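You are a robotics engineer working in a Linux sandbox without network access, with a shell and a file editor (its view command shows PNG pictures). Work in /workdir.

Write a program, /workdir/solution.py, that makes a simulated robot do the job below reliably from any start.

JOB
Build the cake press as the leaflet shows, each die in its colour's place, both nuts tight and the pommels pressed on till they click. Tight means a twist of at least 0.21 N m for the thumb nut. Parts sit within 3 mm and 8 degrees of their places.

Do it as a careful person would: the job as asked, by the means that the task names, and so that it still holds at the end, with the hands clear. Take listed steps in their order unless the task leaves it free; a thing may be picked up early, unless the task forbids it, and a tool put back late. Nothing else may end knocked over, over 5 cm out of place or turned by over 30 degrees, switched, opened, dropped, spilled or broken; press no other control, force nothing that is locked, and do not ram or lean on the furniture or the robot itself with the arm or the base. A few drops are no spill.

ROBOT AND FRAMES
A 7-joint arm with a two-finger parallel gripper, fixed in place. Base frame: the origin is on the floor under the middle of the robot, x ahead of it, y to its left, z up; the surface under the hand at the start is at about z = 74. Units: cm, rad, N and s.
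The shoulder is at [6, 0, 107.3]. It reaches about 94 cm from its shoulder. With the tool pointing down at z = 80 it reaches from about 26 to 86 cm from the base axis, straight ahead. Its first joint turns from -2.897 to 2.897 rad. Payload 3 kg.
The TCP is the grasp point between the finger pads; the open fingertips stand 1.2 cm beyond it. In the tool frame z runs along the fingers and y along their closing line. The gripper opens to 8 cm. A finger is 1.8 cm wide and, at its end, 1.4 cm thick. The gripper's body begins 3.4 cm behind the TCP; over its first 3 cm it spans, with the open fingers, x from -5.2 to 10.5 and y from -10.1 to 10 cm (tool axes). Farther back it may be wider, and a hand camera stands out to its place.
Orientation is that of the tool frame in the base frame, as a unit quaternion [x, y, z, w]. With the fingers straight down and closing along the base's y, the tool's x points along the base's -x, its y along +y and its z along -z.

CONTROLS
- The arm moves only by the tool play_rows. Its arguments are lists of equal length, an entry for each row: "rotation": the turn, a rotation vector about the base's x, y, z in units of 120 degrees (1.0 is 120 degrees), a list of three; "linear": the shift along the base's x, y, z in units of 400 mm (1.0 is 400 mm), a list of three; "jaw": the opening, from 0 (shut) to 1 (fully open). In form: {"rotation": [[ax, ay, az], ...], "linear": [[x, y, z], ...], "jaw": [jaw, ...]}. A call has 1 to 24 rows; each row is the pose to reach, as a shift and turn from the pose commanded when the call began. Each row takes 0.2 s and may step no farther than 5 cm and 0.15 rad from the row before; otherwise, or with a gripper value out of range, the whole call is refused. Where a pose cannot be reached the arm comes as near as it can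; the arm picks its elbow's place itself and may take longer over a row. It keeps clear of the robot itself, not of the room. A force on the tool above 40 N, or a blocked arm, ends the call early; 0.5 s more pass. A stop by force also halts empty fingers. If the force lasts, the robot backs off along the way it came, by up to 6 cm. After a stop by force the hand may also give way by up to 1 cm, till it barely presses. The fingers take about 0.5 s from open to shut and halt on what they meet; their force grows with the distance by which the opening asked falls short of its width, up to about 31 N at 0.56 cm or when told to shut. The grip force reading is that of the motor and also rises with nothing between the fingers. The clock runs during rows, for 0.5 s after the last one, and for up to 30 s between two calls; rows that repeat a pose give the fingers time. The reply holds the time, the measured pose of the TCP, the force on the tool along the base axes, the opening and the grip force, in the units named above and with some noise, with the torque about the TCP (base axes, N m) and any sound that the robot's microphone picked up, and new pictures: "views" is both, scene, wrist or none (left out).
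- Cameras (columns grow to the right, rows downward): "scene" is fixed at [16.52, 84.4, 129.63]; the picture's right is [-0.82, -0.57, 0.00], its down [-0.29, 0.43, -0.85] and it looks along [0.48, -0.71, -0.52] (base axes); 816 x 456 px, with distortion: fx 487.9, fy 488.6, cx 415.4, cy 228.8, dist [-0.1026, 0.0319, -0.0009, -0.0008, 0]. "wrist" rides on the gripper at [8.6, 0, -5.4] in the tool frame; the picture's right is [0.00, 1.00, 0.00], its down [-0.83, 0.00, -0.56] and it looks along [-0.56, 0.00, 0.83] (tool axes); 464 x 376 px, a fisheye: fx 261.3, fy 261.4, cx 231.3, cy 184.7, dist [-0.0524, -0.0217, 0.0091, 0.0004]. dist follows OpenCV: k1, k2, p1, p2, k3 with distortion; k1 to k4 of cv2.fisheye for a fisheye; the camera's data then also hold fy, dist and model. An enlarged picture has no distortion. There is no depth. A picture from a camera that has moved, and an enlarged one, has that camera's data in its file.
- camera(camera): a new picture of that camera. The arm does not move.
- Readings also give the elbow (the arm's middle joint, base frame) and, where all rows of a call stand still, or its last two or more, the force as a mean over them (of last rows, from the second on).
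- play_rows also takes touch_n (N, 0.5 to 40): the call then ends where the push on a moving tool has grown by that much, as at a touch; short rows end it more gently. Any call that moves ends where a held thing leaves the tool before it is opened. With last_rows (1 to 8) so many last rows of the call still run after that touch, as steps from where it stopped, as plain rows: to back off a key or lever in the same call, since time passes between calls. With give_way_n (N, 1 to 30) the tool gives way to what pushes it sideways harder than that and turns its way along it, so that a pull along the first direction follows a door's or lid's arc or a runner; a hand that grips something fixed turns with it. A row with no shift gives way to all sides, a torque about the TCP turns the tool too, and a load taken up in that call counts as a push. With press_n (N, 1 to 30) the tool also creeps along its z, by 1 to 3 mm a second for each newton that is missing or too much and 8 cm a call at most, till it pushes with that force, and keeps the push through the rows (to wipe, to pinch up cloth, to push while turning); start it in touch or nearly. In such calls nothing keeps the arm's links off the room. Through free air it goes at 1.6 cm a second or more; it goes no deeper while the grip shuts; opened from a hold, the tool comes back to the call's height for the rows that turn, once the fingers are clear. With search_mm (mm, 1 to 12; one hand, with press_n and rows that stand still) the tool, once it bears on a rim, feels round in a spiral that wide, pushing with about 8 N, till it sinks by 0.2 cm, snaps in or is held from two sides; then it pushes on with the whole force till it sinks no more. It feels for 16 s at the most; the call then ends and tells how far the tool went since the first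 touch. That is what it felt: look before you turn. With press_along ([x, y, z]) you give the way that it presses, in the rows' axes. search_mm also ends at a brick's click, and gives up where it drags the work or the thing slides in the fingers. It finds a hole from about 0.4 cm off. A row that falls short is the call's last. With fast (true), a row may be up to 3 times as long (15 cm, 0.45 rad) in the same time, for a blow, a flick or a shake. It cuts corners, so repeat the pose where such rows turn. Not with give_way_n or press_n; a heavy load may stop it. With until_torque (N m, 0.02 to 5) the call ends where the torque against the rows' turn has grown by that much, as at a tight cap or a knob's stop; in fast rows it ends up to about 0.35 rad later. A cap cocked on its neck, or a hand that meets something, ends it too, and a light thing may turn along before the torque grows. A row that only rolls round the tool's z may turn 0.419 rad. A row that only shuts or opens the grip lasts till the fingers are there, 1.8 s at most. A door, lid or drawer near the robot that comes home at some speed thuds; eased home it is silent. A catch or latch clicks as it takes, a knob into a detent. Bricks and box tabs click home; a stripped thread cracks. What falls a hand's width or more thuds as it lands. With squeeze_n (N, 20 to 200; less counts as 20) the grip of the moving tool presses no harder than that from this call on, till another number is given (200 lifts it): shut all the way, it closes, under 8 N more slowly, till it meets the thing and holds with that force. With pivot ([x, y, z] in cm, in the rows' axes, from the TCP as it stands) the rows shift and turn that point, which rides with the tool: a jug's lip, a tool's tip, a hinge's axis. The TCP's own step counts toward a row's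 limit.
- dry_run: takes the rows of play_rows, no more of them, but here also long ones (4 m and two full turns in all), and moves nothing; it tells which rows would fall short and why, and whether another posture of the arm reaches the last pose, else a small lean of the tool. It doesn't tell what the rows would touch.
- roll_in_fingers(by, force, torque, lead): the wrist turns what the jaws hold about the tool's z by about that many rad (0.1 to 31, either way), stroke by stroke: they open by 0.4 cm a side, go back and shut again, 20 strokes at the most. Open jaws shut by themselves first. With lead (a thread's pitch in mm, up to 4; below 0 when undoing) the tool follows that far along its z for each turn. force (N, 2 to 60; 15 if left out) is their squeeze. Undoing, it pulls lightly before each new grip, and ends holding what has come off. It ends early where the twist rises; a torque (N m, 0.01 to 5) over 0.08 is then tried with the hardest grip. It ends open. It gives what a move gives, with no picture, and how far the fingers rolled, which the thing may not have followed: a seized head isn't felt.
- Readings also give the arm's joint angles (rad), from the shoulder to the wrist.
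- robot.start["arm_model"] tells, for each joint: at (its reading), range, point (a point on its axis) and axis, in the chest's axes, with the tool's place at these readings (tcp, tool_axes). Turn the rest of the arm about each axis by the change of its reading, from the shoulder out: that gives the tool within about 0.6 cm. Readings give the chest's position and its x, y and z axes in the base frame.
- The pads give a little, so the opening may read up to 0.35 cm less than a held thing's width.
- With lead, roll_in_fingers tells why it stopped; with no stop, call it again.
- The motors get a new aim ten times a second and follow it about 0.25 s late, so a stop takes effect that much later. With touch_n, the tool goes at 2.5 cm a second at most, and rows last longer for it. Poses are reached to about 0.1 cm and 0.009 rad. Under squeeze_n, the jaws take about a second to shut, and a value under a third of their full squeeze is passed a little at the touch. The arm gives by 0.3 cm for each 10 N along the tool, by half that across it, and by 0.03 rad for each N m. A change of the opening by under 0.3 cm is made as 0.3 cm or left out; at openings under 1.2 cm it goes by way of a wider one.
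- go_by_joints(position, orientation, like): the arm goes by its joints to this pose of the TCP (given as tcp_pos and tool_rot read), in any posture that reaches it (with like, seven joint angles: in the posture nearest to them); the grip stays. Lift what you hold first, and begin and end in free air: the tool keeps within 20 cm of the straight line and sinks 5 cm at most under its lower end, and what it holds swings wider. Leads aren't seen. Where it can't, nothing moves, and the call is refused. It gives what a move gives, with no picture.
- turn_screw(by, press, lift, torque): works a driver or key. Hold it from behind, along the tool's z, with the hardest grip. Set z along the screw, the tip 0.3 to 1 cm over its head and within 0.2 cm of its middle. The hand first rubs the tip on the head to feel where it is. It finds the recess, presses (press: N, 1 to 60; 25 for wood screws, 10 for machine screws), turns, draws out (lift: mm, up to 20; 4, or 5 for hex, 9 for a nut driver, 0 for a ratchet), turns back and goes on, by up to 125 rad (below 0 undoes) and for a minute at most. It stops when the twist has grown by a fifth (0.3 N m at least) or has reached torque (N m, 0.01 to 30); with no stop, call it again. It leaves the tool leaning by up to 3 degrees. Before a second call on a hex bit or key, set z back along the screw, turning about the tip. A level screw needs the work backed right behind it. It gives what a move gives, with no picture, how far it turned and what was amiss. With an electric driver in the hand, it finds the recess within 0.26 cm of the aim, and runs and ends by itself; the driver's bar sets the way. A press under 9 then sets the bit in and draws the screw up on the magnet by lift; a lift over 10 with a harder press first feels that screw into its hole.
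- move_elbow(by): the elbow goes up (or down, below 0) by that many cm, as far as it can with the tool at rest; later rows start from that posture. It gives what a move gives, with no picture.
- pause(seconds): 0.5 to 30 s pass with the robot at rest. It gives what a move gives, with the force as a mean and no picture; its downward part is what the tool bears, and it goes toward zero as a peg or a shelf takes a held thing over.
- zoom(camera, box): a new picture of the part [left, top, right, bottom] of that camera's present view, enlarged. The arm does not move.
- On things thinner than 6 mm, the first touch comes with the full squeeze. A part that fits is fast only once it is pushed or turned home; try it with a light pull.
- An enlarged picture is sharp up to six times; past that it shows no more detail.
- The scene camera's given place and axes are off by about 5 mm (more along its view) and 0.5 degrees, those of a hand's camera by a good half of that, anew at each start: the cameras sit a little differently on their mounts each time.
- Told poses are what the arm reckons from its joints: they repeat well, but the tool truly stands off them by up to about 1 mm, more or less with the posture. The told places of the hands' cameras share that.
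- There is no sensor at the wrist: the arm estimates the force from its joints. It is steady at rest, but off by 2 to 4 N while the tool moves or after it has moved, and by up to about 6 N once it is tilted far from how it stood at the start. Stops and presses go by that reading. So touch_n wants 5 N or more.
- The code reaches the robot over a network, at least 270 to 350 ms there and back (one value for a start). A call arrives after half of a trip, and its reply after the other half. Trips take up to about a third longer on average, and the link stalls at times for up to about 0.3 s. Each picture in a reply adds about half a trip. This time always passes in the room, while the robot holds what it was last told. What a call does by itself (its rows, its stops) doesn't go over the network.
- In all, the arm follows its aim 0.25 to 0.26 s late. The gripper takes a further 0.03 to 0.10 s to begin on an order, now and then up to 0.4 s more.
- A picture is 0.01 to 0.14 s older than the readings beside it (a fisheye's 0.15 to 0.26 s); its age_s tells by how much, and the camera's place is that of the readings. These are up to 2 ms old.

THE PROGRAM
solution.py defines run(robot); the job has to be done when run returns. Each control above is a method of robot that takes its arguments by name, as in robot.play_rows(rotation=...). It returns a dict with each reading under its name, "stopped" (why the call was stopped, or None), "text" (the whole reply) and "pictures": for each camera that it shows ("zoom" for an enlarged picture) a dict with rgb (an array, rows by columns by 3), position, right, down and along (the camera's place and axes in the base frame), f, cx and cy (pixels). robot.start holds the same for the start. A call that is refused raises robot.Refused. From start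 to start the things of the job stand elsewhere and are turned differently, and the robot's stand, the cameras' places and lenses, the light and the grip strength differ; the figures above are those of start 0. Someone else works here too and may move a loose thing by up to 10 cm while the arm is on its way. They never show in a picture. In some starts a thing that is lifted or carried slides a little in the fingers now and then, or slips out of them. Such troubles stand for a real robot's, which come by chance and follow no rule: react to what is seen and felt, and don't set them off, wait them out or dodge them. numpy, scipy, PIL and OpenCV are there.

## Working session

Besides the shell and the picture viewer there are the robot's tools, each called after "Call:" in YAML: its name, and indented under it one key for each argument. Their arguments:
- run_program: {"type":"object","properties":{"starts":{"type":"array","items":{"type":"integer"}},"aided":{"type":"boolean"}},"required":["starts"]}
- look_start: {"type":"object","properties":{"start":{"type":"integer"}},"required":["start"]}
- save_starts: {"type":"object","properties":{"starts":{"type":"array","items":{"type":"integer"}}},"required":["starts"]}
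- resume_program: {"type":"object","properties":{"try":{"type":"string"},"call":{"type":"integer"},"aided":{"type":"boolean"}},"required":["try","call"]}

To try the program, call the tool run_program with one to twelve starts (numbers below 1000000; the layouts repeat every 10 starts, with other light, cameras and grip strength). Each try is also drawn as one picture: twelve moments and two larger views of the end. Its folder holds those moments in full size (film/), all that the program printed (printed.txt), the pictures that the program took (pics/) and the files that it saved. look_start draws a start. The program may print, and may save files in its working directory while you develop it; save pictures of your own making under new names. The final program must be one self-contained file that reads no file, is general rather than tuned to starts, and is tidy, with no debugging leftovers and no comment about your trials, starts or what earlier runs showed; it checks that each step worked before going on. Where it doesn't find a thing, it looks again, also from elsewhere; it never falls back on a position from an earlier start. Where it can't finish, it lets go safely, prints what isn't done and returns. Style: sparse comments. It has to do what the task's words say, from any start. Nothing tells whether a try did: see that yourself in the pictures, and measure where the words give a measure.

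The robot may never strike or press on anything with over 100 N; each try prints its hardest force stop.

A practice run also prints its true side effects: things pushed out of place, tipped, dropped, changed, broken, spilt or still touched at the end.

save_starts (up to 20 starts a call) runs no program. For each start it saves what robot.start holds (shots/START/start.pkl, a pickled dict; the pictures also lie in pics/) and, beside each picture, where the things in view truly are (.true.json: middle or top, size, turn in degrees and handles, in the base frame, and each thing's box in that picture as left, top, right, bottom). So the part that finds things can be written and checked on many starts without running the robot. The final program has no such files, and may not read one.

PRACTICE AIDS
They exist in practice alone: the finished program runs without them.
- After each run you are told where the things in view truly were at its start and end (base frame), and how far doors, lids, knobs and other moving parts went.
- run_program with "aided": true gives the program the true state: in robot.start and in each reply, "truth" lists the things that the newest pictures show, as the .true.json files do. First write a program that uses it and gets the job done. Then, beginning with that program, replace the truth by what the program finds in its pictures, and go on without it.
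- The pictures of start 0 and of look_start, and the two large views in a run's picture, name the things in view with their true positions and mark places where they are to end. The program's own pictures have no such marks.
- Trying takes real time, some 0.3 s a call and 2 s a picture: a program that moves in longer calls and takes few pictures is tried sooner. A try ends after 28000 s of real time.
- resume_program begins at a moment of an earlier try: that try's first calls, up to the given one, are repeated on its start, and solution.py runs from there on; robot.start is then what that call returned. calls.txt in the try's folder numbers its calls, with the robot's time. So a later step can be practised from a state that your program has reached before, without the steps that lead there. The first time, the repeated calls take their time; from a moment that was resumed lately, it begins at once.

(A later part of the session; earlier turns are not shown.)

View /tmp/m0.png

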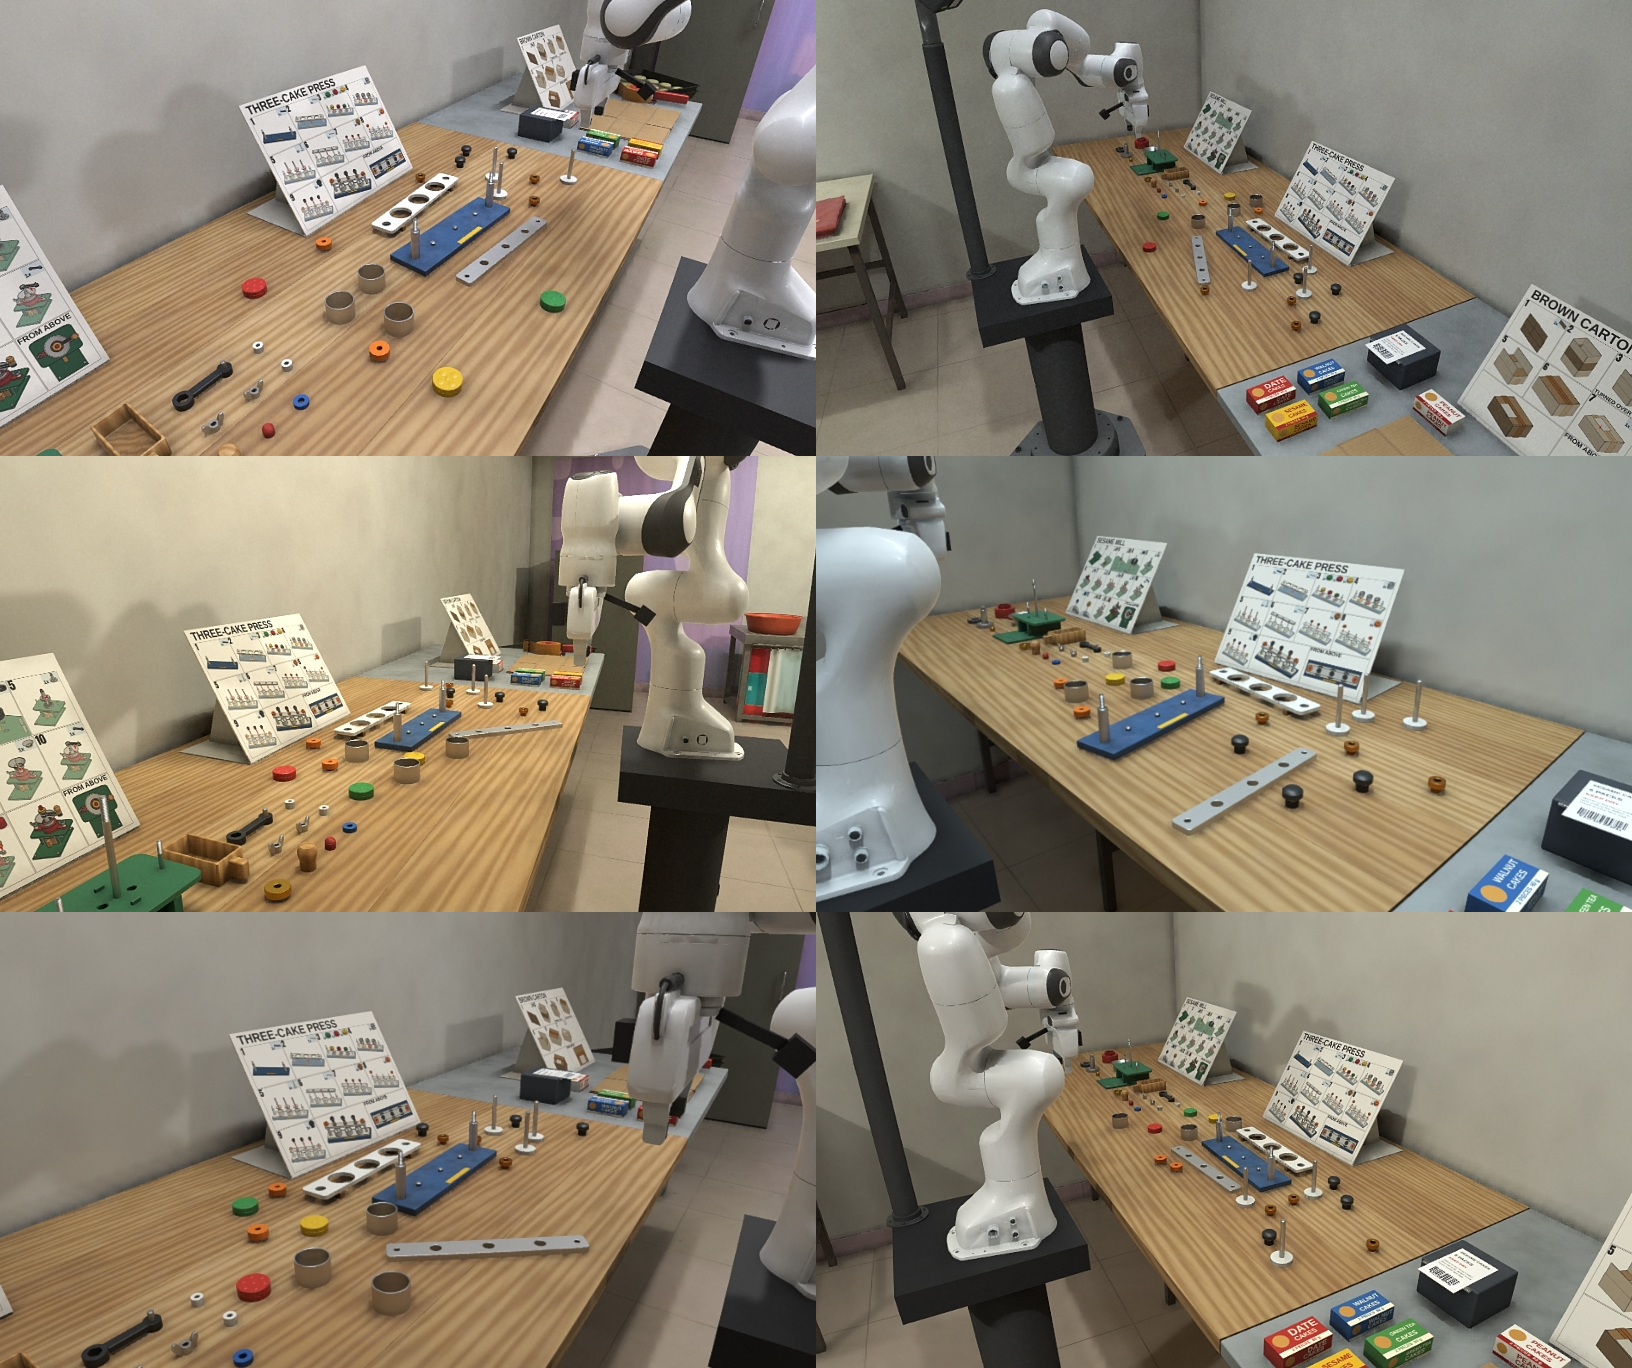

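View /tmp/m1.png

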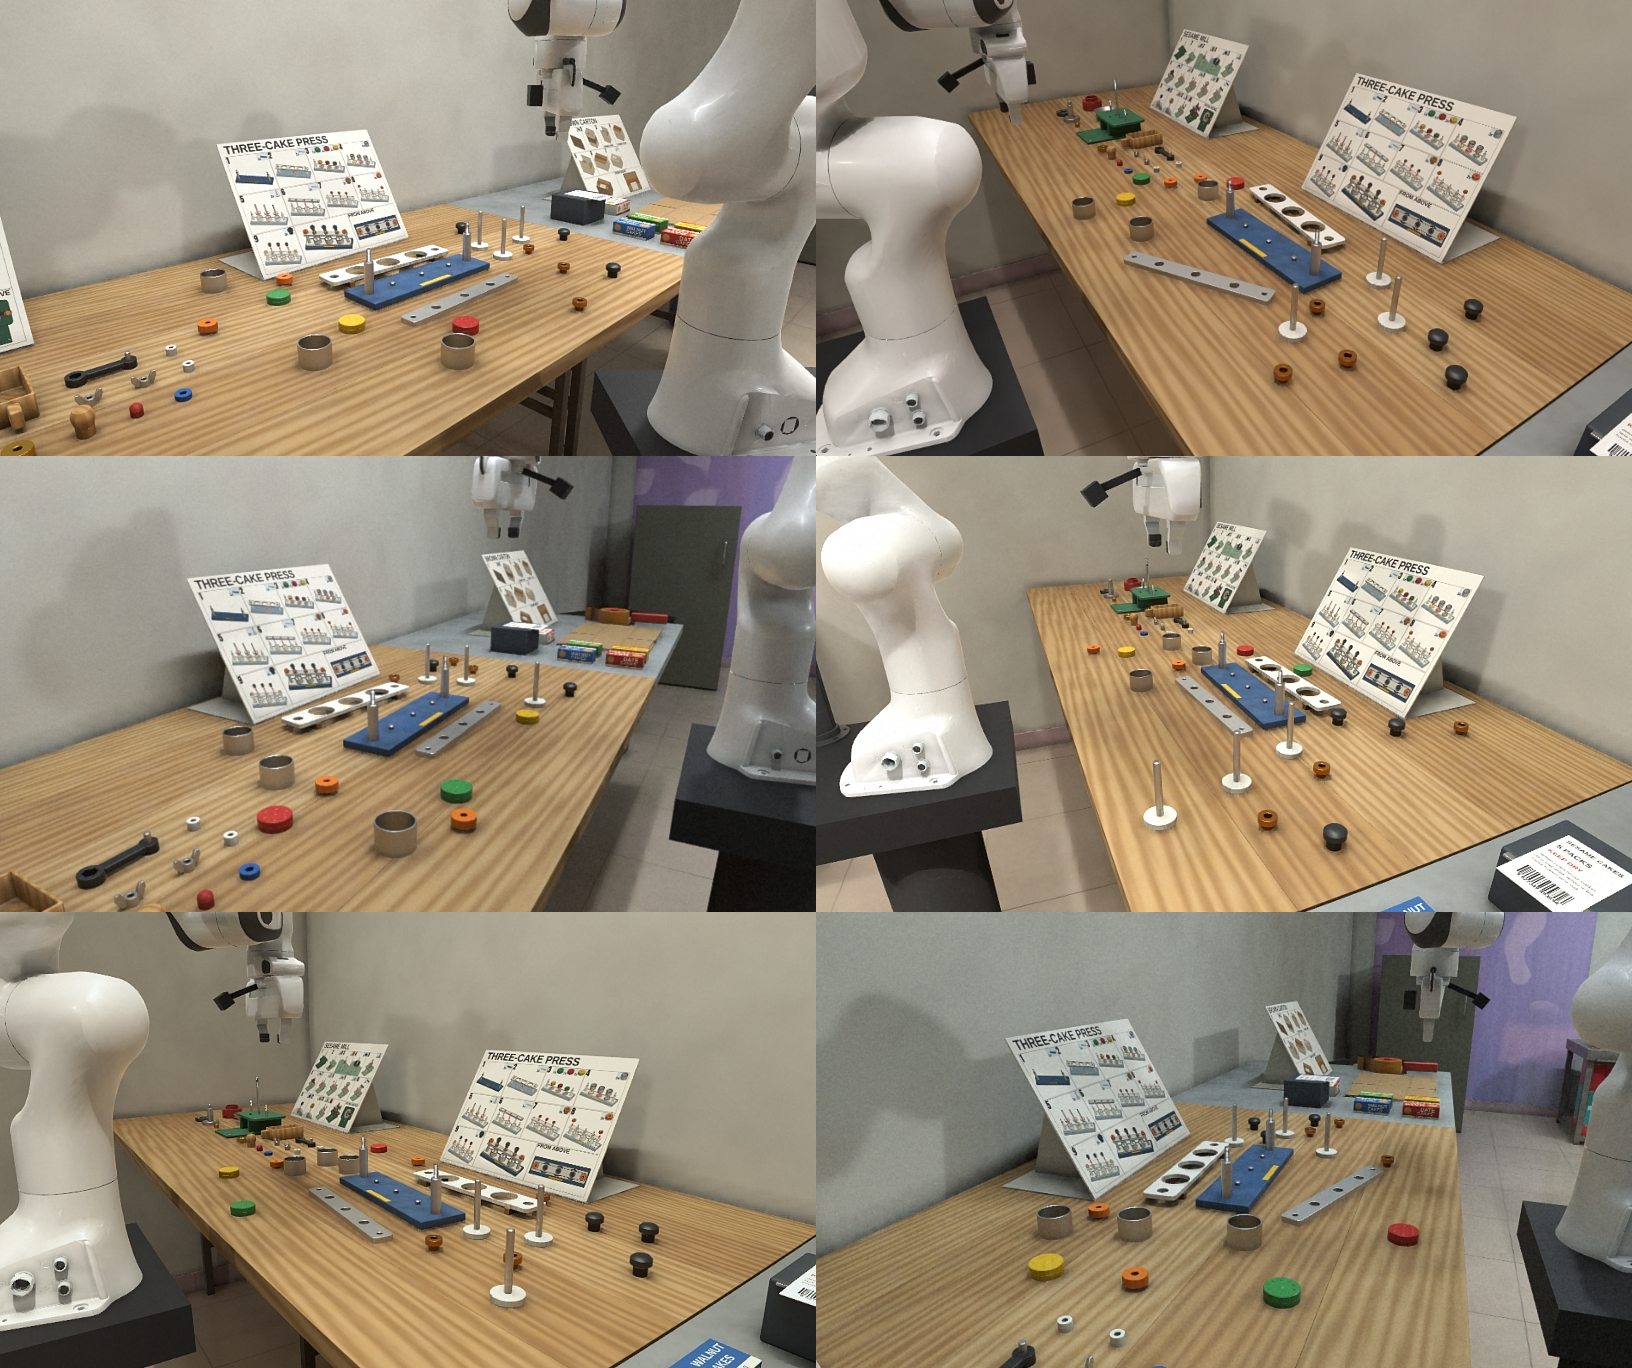

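View /tmp/a.png

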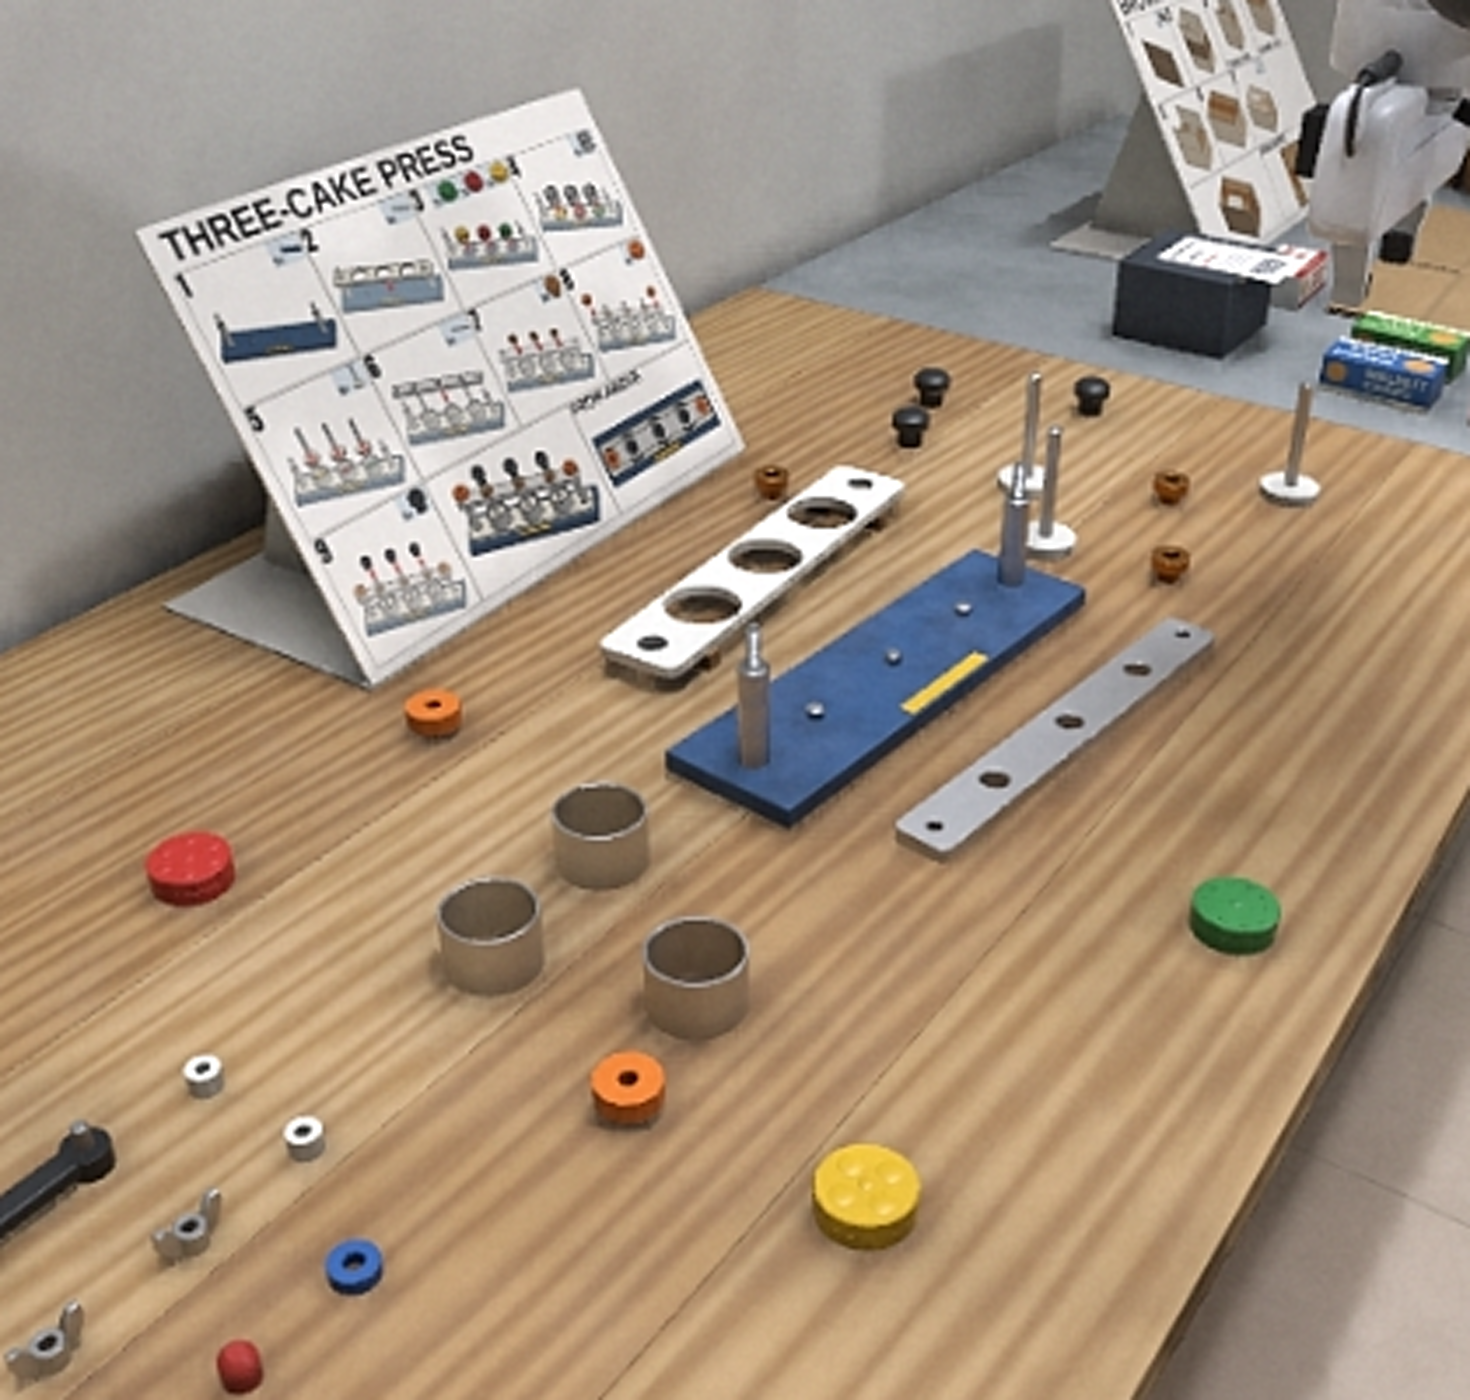

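```bash
cd /workdir && cat > solution.py <<'E'
import numpy as np, pickle
def run(robot):
    s=robot.start
    print(s.keys())
    print([t['name'] for t in s.get('truth',[])] if isinstance(s.get('truth'),list) else s.get('truth'))
    boxes=[[425,85,625,205],[445,95,540,150],[510,100,605,155],[425,140,520,200],[500,150,595,205],[250,190,420,310],[380,200,520,280],[410,270,530,350],[500,200,640,280],[230,190,350,270]]
    for b in boxes:
        r=robot.zoom(camera='scene',box=b)
        p=r['pictures']['zoom']
        print(r['text']); print({k:(v if k!='rgb' else v.shape) for k,v in p.items()})
    r=robot.zoom(camera='wrist',box=[150,100,310,230])
    p=r['pictures']['zoom']
    print(r['text']); print({k:(v if k!='rgb' else v.shape) for k,v in p.items()})
    r=robot.zoom(camera='wrist',box=[0,0,464,376])
    p=r['pictures']['zoom']
    print(r['text']); print({k:(v if k!='rgb' else v.shape) for k,v in p.items()})
    print(r.keys())
E
```

```text
(no output)
```

Call:
run_program:
  starts: [3]
  aided: true

```text
start 3: the program ran to its end; ended at 5 s after 12 calls; force stops 0; side effects: none; picture: runs/002_start3/film.png
truly, at the start (base frame, cm): press base middle [55.9, 7.7, 79.1], turned 13.0 degrees; bed plate middle [81.3, 5.5, 75.6], turned -96.0 degrees; guide bar middle [52.0, -21.5, 74.5], turned -174.0 degrees; yellow pattern die middle [62.8, 33.9, 74.8], turned -13.0 degrees; forming tube middle [62.6, 22.6, 75.7], turned 51.0 degrees; plunger middle [87.0, -16.9, 78.6], turned -44.0 degrees; guide bush middle [70.6, -5.4, 74.9], turned 130.0 degrees; red pattern die middle [77.7, 34.2, 74.8], turned 121.0 degrees; forming tube middle [51.1, 30.3, 75.7], turned -109.0 degrees; plunger middle [91.0, -25.9, 78.6],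 turned 8.0 degrees; guide bush middle [72.5, -24.5, 74.9], turned -38.0 degrees; green pattern die middle [70.7, 23.3, 74.8], turned 90.0 degrees; forming tube middle [70.8, 43.4, 75.7], turned -155.0 degrees; plunger middle [78.1, -17.5, 78.6], turned -109.0 degrees; guide bush middle [71.3, -40.9, 74.9], turned 127.0 degrees; black pommel middle [59.2, -11.3, 75.4], turned -13.0 degrees
truly, at the end (base frame, cm): press base middle [55.9, 7.7, 79.1], turned 13.0 degrees; bed plate middle [81.3, 5.5, 75.6], turned -96.0 degrees; guide bar middle [52.0, -21.5, 74.5], turned -174.0 degrees; yellow pattern die middle [62.8, 33.9, 74.8], turned -13.0 degrees; forming tube middle [62.6, 22.6, 75.7], turned 51.0 degrees; plunger middle [87.0, -16.9, 78.6], turned -44.0 degrees; guide bush middle [70.6, -5.4, 74.9], turned 130.0 degrees; red pattern die middle [77.7, 34.2, 74.8], turned 121.0 degrees; forming tube middle [51.1, 30.3, 75.7], turned -109.0 degrees; plunger middle [91.0, -25.9, 78.6], turned 8.0 degrees; guide bush middle [72.5, -24.5, 74.9], turned -38.0 degrees; green pattern die middle [70.7, 23.3, 74.8], turned 90.0 degrees; forming tube middle [70.8, 43.4, 75.7], turned -155.0 degrees; plunger middle [78.1, -17.5, 78.6], turned -109.0 degrees; guide bush middle [71.3, -40.9, 74.9], turned 127.0 degrees; black pommel middle [59.2, -11.3, 75.4], turned -13.0 degrees
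position': array([ -0.52, -73.23, 116.44]), 'right': array([ 0.7347, -0.6784,  0.    ]), 'down': array([-0.2197, -0.238 , -0.9461]), 'along': array([ 0.6418,  0.6951, -0.3239]), 'f': 4563.0, 'cx': -675.2, 'cy': 646.2, 'age_s': 0.049, 'rgb': (453, 816, 3)}
3.74 times; it has an f, cx and cy of its own
{'position': array([ -0.52, -73.23, 116.44]), 'right': array([ 0.7347, -0.6784,  0.    ]), 'down': array([-0.2197, -0.238 , -0.9461]), 'along': array([ 0.6418,  0.6951, -0.3239]), 'f': 2100.7, 'cx': 711.7, 'cy': 146.0, 'age_s': 0.039, 'rgb': (453, 816, 3)}
5.64 times; it has an f, cx and cy of its own
{'position': array([ -0.52, -73.23, 116.44]), 'right': array([ 0.7347, -0.6784,  0.    ]), 'down': array([-0.2197, -0.238 , -0.9461]), 'along': array([ 0.6418,  0.6951, -0.3239]), 'f': 3168.1, 'cx': 211.3, 'cy': 162.6, 'age_s': 0.021, 'rgb': (453, 816, 3)}
5.58 times; it has an f, cx and cy of its own
{'position': array([ -0.52, -73.23, 116.44]), 'right': array([ 0.7347, -0.6784,  0.    ]), 'down': array([-0.2197, -0.238 , -0.9461]), 'along': array([ 0.6418,  0.6951, -0.3239]), 'f': 3134.3, 'cx': 100.1, 'cy': -229.5, 'age_s': 0.051, 'rgb': (453, 816, 3)}
5.57 times; it has an f, cx and cy of its own
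{'position': array([ -0.52, -73.23, 116.44]), 'right': array([ 0.7347, -0.6784,  0.    ]), 'down': array([-0.2197, -0.238 , -0.9461]), 'along': array([ 0.6418,  0.6951, -0.3239]), 'f': 3127.7, 'cx': -464.9, 'cy': 162.5, 'age_s': 0.047, 'rgb': (453, 816, 3)}
5.60 times; it has an f, cx and cy of its own
{'position': array([ -0.52, -73.23, 116.44]), 'right': array([ 0.7347, -0.6784,  0.    ]), 'down': array([-0.2197, -0.238 , -0.9461]), 'along': array([ 0.6418,  0.6951, -0.3239]), 'f': 3147.7, 'cx': 1116.4, 'cy': 219.2, 'age_s': 0.033, 'rgb': (453, 816, 3)}
2.67 times; it has an f, cx and cy of its own
{'position': array([ 20.35,  46.32, 106.09]), 'right': array([ 0.0014,  1.    , -0.001 ]), 'down': array([ 8.271e-01, -7.000e-04,  5.620e-01]), 'along': array([ 0.562 , -0.0017, -0.8271]), 'f': 697.3, 'cx': 235.8, 'cy': 291.1, 'age_s': 0.175, 'rgb': (464, 464, 3)}
0.41 times; it has an f, cx and cy of its own
{'position': array([ 20.35,  46.32, 106.09]), 'right': array([ 1.5e-03,  1.0e+00, -9.0e-04]), 'down': array([ 8.271e-01, -7.000e-04,  5.620e-01]), 'along': array([ 0.562 , -0.0017, -0.8271]), 'f': 108.2, 'cx': 231.8, 'cy': 231.8, 'age_s': 0.161, 'rgb': (464, 464, 3)}
dict_keys(['stopped', 'text', '0.41 times; it has an f, cx and cy of its own', 'truth', 'pictures'])
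```

```bash
cd /workdir && ls runs/002_start3 runs/002_start3/pics runs/002_start3/film; head -c 1500 runs/002_start3/printed.txt; cat runs/002_start3/calls.txt
```

```text
runs/002_start3:
calls.txt
film
film.png
pics
printed.txt
solution.py

runs/002_start3/film:
00_0s.png
01_0s.png
02_0s.png
03_5s.png
04_5s.png
05_5s.png
06_5s.png
07_5s.png
08_5s.png
09_5s.png
10_5s.png
11_5s.png

runs/002_start3/pics:
000_scene.json
000_scene.png
000_wrist.json
000_wrist.png
001_zoom.json
001_zoom.png
002_zoom.json
002_zoom.png
003_zoom.json
003_zoom.png
004_zoom.json
004_zoom.png
005_zoom.json
005_zoom.png
006_zoom.json
006_zoom.png
007_zoom.json
007_zoom.png
008_zoom.json
008_zoom.png
009_zoom.json
009_zoom.png
010_zoom.json
010_zoom.png
011_zoom.json
011_zoom.png
012_zoom.json
012_zoom.png
dict_keys(['stopped', 'text', 'clock', 'tcp_pos', 'tool_rot', 'wrist_force', 'ft_torque', 'opening', 'grasp_force', 'joint angles', 'elbow', 'chest position', 'chest axes', 'truth', 'pictures', 'arm_model'])
['press base', 'bed plate', 'guide bar', 'yellow pattern die', 'forming tube', 'plunger', 'guide bush', 'red pattern die', 'forming tube', 'plunger', 'guide bush', 'green pattern die', 'forming tube', 'plunger', 'guide bush', 'black pommel']
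3.69 times; it has an f, cx and cy of its own
{'position': array([ -0.52, -73.23, 116.44]), 'right': array([ 0.7347, -0.6784,  0.    ]), 'down': array([-0.2197, -0.238 , -0.9461]), 'along': array([ 0.6418,  0.6951, -0.3239]), 'f': 2072.6, 'cx': -4.6, 'cy': 540.2, 'age_s': 0.048, 'rgb': (453, 816, 3)}
8.06 times; it has an f, cx and cy of its own
{'position': array([ -0.52, -73.23, 116.44]), 'right': array([ 0.7347, -0.6784,  0.    ]), 'down': array([-0.2197, -0.238 , -0.9461]), 'along': array([ 0.6418,  0.6951, -0.3239]), 'f': 4527.9, 'cx': -219.2, 'cy': 1087.6, 'age_s': 0.04, 'rgb': (453, 816, 3)}
7.98 times; it has an f, cx and cy of its own
{'position': array([ -0.52, -73.23, 116.44]), 'right': array([ 0.7347, -0.6784,  0.    ]), 'down': array([-0.2197, -0.238 , -0.9461]), 'along': array([ 0.6418,  0.6951, -0.3239]), 'f': 4486.5, 'cx': -741.6, 'cy': 1043.8, 'age_s': 0.033, 'rgb': (453, 816, 3)}
7.49 times; it has an f, cx and cy of its own
{'position': array([ -0.52, -73.23, 116.44]), 'right': array([ 0.7347, -0.6784,  0.    ]), 'd1 0.2 s zoom
2 0.6 s zoom
3 1.1 s zoom
4 1.5 s zoom
5 1.9 s zoom
6 2.4 s zoom
7 2.9 s zoom
8 3.3 s zoom
9 3.7 s zoom
10 4.2 s zoom
11 4.6 s zoom
12 5.0 s zoom
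```

View /workdir/runs/002_start3/film.png

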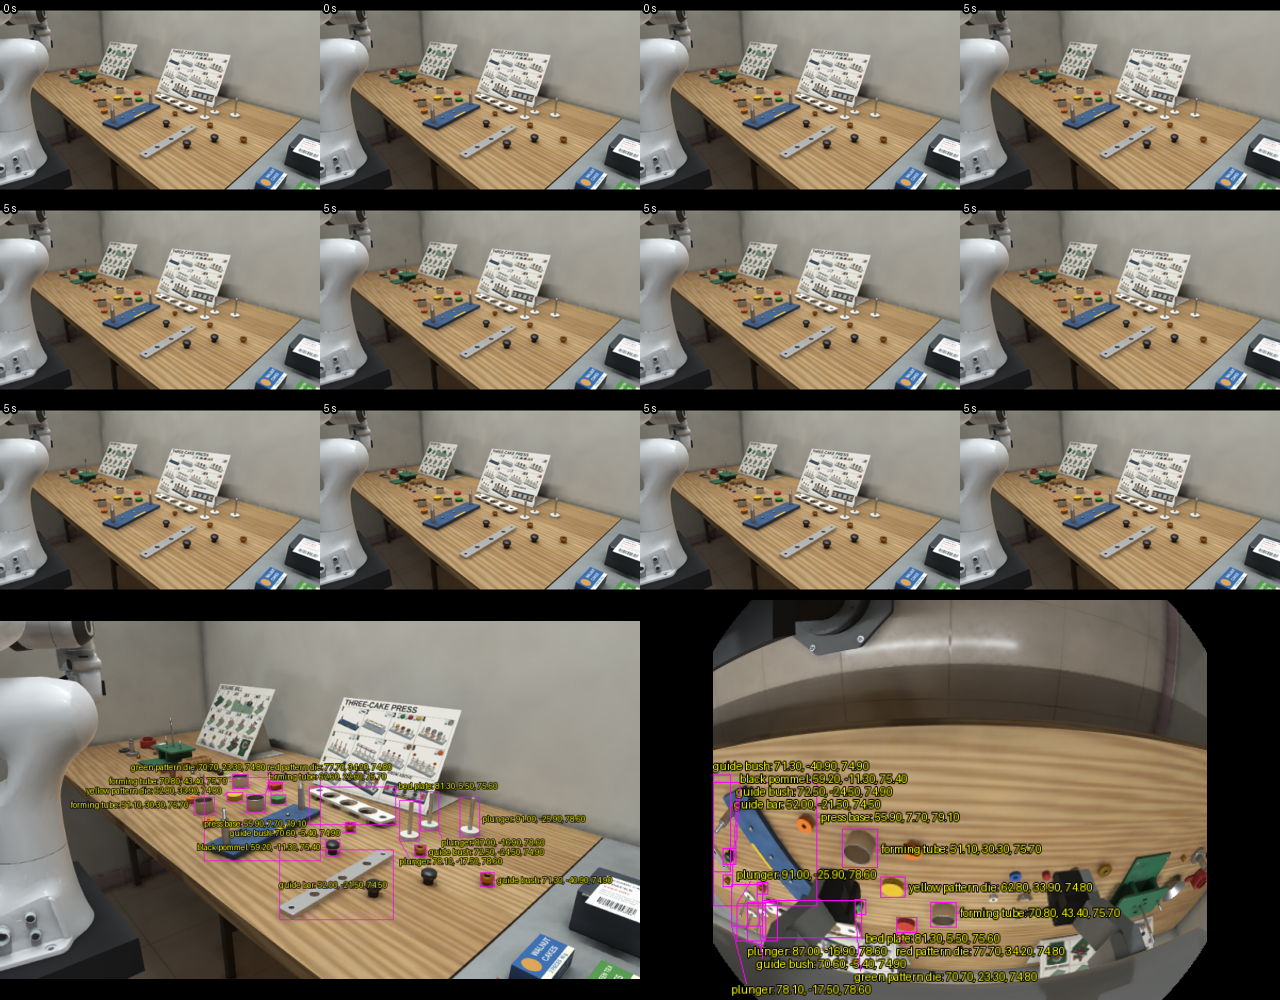

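```bash
cd /workdir && python3 -c "
import cv2, numpy as np
p='runs/002_start3/pics/'
ims=[cv2.imread(p+f'{i:03d}_zoom.png') for i in range(1,11)]
cv2.imwrite('/tmp/m0.png',np.vstack([np.hstack(ims[1:3]),np.hstack(ims[3:5]),np.hstack([ims[0],ims[5]])]))
cv2.imwrite('/tmp/m1.png',np.vstack([np.hstack(ims[6:8]),np.hstack(ims[8:10])]))
cv2.imwrite('/tmp/m2.png',np.hstack([cv2.imread(p+'011_zoom.png'),cv2.imread(p+'012_zoom.png')]))
"
```

```text
(no output)
```

View /tmp/m0.png

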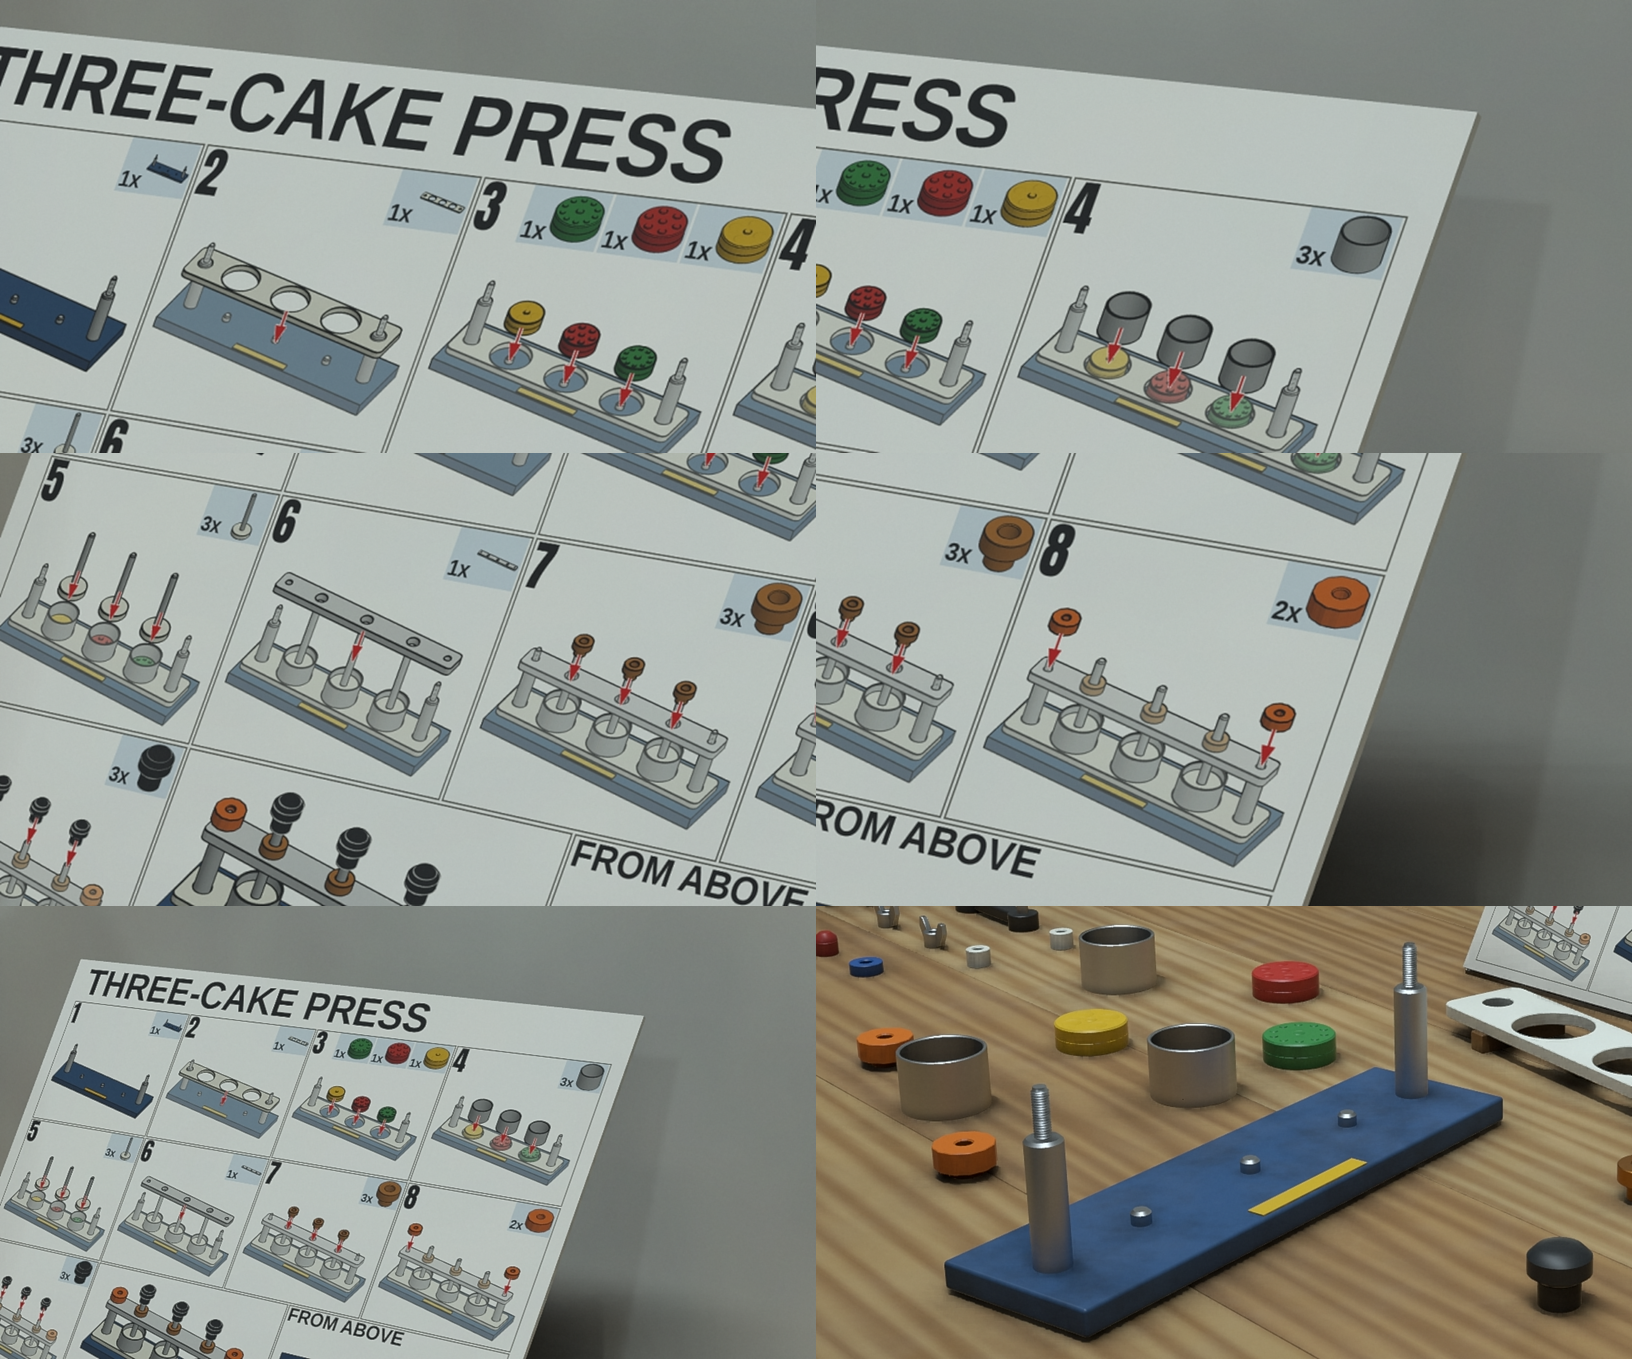

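View /tmp/m1.png

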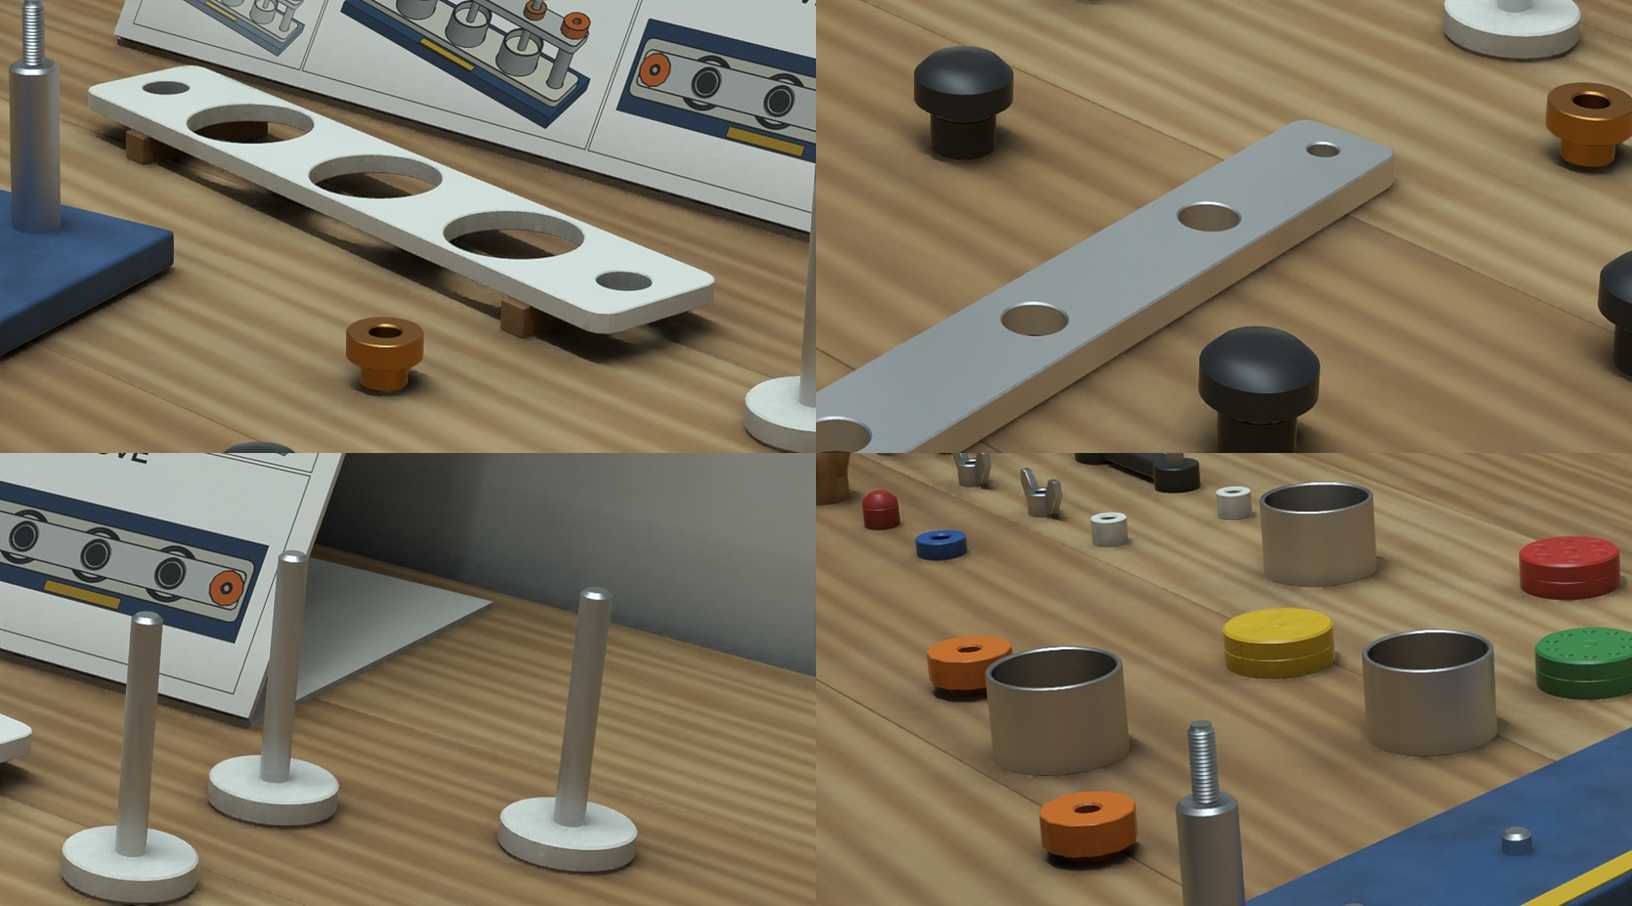

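View /tmp/m2.png

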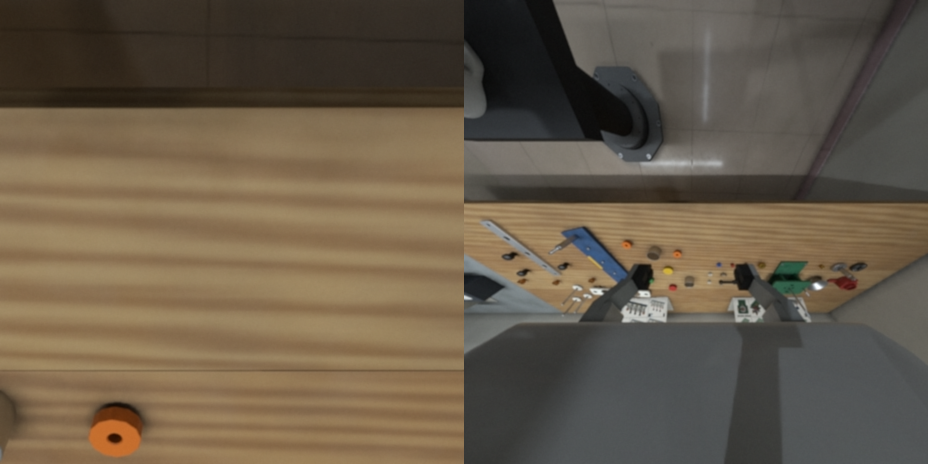

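```bash
cd /workdir && pip list 2>/dev/null | head -50; which gcc g++ cc clang; python3 - <<'E'
import pickle, numpy as np
for s in range(20):
    d=pickle.load(open(f'shots/{s}/start.pkl','rb'))
    print(s,d['tcp_pos'],d['tool_rot'],d['chest position'],d['joint angles'],d['arm_model']['point'][0], d['scene']['position'], d['scene']['f'], d['wrist']['f'],d['wrist']['cx'],d['wrist']['cy'])
    from scipy.spatial.transform import Rotation as Ro
    R=Ro.from_quat(d['tool_rot']).as_matrix(); w=d['wrist']
    print('    ',np.round(R.T@(w['position']-d['tcp_pos']),2),np.round(R.T@w['along'],3), np.round(R.T@w['right'],3), d['chest axes'][0])
E
mkdir -p dev; cat > dev/base.py <<'E'
import numpy as np, pickle, cv2
from scipy.spatial.transform import Rotation as Ro
DOWN=np.diag([-1.,1,-1])
def rz(a): return Ro.from_rotvec([0,0,a]).as_matrix()
def tool(yaw,lean=0): return rz(yaw)@Ro.from_rotvec([0,-lean,0]).as_matrix()@DOWN
class Arm:
    def __init__(s,robot):
        s.r=robot; s.last=robot.start; s.jaw=1.0; s.shots=[]
    @property
    def p(s): return np.array(s.last['tcp_pos'],float)
    @property
    def R(s): return Ro.from_quat(s.last['tool_rot']).as_matrix()
    def go(s,p=None,R=None,jaw=None,step=4.5,hold=1,**kw):
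        if jaw is not None: s.jaw=jaw
        p=s.p if p is None else np.array(p,float); R=s.R if R is None else R
        d=p-s.p; w=Ro.from_matrix(R@s.R.T).as_rotvec()
        n=int(np.ceil(max(np.linalg.norm(d)/step,np.linalg.norm(w)/0.14,1)))
        m=min(n,24-hold)
        t=[(i+1)/n for i in range(m)]; t+= [t[-1]]*hold
        s.last=s.r.play_rows(rotation=[list(w*k/np.radians(120)) for k in t],linear=[list(d*k/40) for k in t],jaw=[s.jaw]*len(t),**kw)
        if m<n and not s.last['stopped']: return s.go(p,R,step=step,hold=hold,**kw)
        return s.last
    def proj(s,cam,P):
        A=np.array([cam['right'],cam['down'],cam['along']]); c=(np.atleast_2d(P)-cam['position'])@A.T
        K=np.array([[cam['f'],0,cam['cx']],[0,cam.get('fy',cam['f']),cam['cy']],[0,0,1]])
        if cam.get('model')=='fisheye':
            return cv2.fisheye.projectPoints(c[None],np.zeros(3),np.zeros(3),K,np.array(cam['dist']))[0].reshape(-1,2)
        return cv2.projectPoints(c,np.zeros(3),np.zeros(3),K,np.array(cam.get('dist',np.zeros(5))))[0].reshape(-1,2)
    def zscene(s,P,rad,tag=''):
        cam=s.r.start['pictures']['scene']; u=s.proj(cam,P)[0]; h=rad*cam['f']/np.linalg.norm(np.array(P)-cam['position'])
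        b=[max(0,u[0]-h*1.8),max(0,u[1]-h),min(816,u[0]+h*1.8),min(456,u[1]+h)]
        r=s.r.zoom(camera='scene',box=[float(x) for x in b]); s.keep(r['pictures']['zoom'],tag); return r
    def zwrist(s,P,rad,tag=''):
        cam=dict(s.r.start['pictures']['wrist']); R0=Ro.from_quat(s.r.start['tool_rot']).as_matrix(); M=s.R@R0.T
        cam['position']=s.p+M@(cam['position']-np.array(s.r.start['tcp_pos']))
        for k in('right','down','along'): cam[k]=M@cam[k]
        u=s.proj(cam,P)[0]; h=rad*cam['f']/np.linalg.norm(np.array(P)-cam['position'])
        b=[max(0,u[0]-h),max(0,u[1]-h),min(464,u[0]+h),min(376,u[1]+h)]
        r=s.r.zoom(camera='wrist',box=[float(x) for x in b]); s.keep(r['pictures']['zoom'],tag); return r
    def keep(s,pic,tag=''):
        s.shots.append(dict(pic,tag=tag,p=s.p,q=s.last['tool_rot'],joints=s.last['joint angles'],opening=s.last['opening']))
    def save(s): pickle.dump(s.shots,open('shots.pkl','wb'))
E
cat dev/base.py > solution.py; cat >> solution.py <<'E'
def run(robot):
    a=Arm(robot)
    cam=robot.start['pictures']['scene']; c=cam['position']
    P=np.array([42,30,100.])
    az=np.arctan2(P[1]-c[1],P[0]-c[0])
    print(c,az)
    r=a.go(P,tool(0)); print(r['text']); print(r.keys())
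    for dy in (0,np.pi/2,np.pi):
        r=a.go(P,tool(az+dy)); print(r['text'])
        a.zscene(P+[0,0,9],13)
        a.zscene(P+[0,0,2],5)
    r=a.go(jaw=0.0,hold=4); print(r['text'])
    a.zscene(P+[0,0,2],5)
    a.zwrist(P,4)
    r=a.go(jaw=0.5,hold=4); print(r['text'])
    a.zwrist(P,4)
    for x in (80,84,86,88,90,92,95):
        d=np.array([x,0,76])-a.p
        w=Ro.from_matrix(tool(0)@a.R.T).as_rotvec()
        r=robot.dry_run(rotation=[list(w/np.radians(120))],linear=[list(d/40)],jaw=[1]); print(x,r)
    a.save()
E
```

```text
which: no gcc in (/usr/local/sbin:/usr/local/bin:/usr/sbin:/usr/bin:/sbin:/bin)
which: no g++ in (/usr/local/sbin:/usr/local/bin:/usr/sbin:/usr/bin:/sbin:/bin)
which: no cc in (/usr/local/sbin:/usr/local/bin:/usr/sbin:/usr/bin:/sbin:/bin)
which: no clang in (/usr/local/sbin:/usr/local/bin:/usr/sbin:/usr/bin:/sbin:/bin)
Traceback (most recent call last):
  File "<stdin>", line 4, in <module>
KeyError: 'scene'
```

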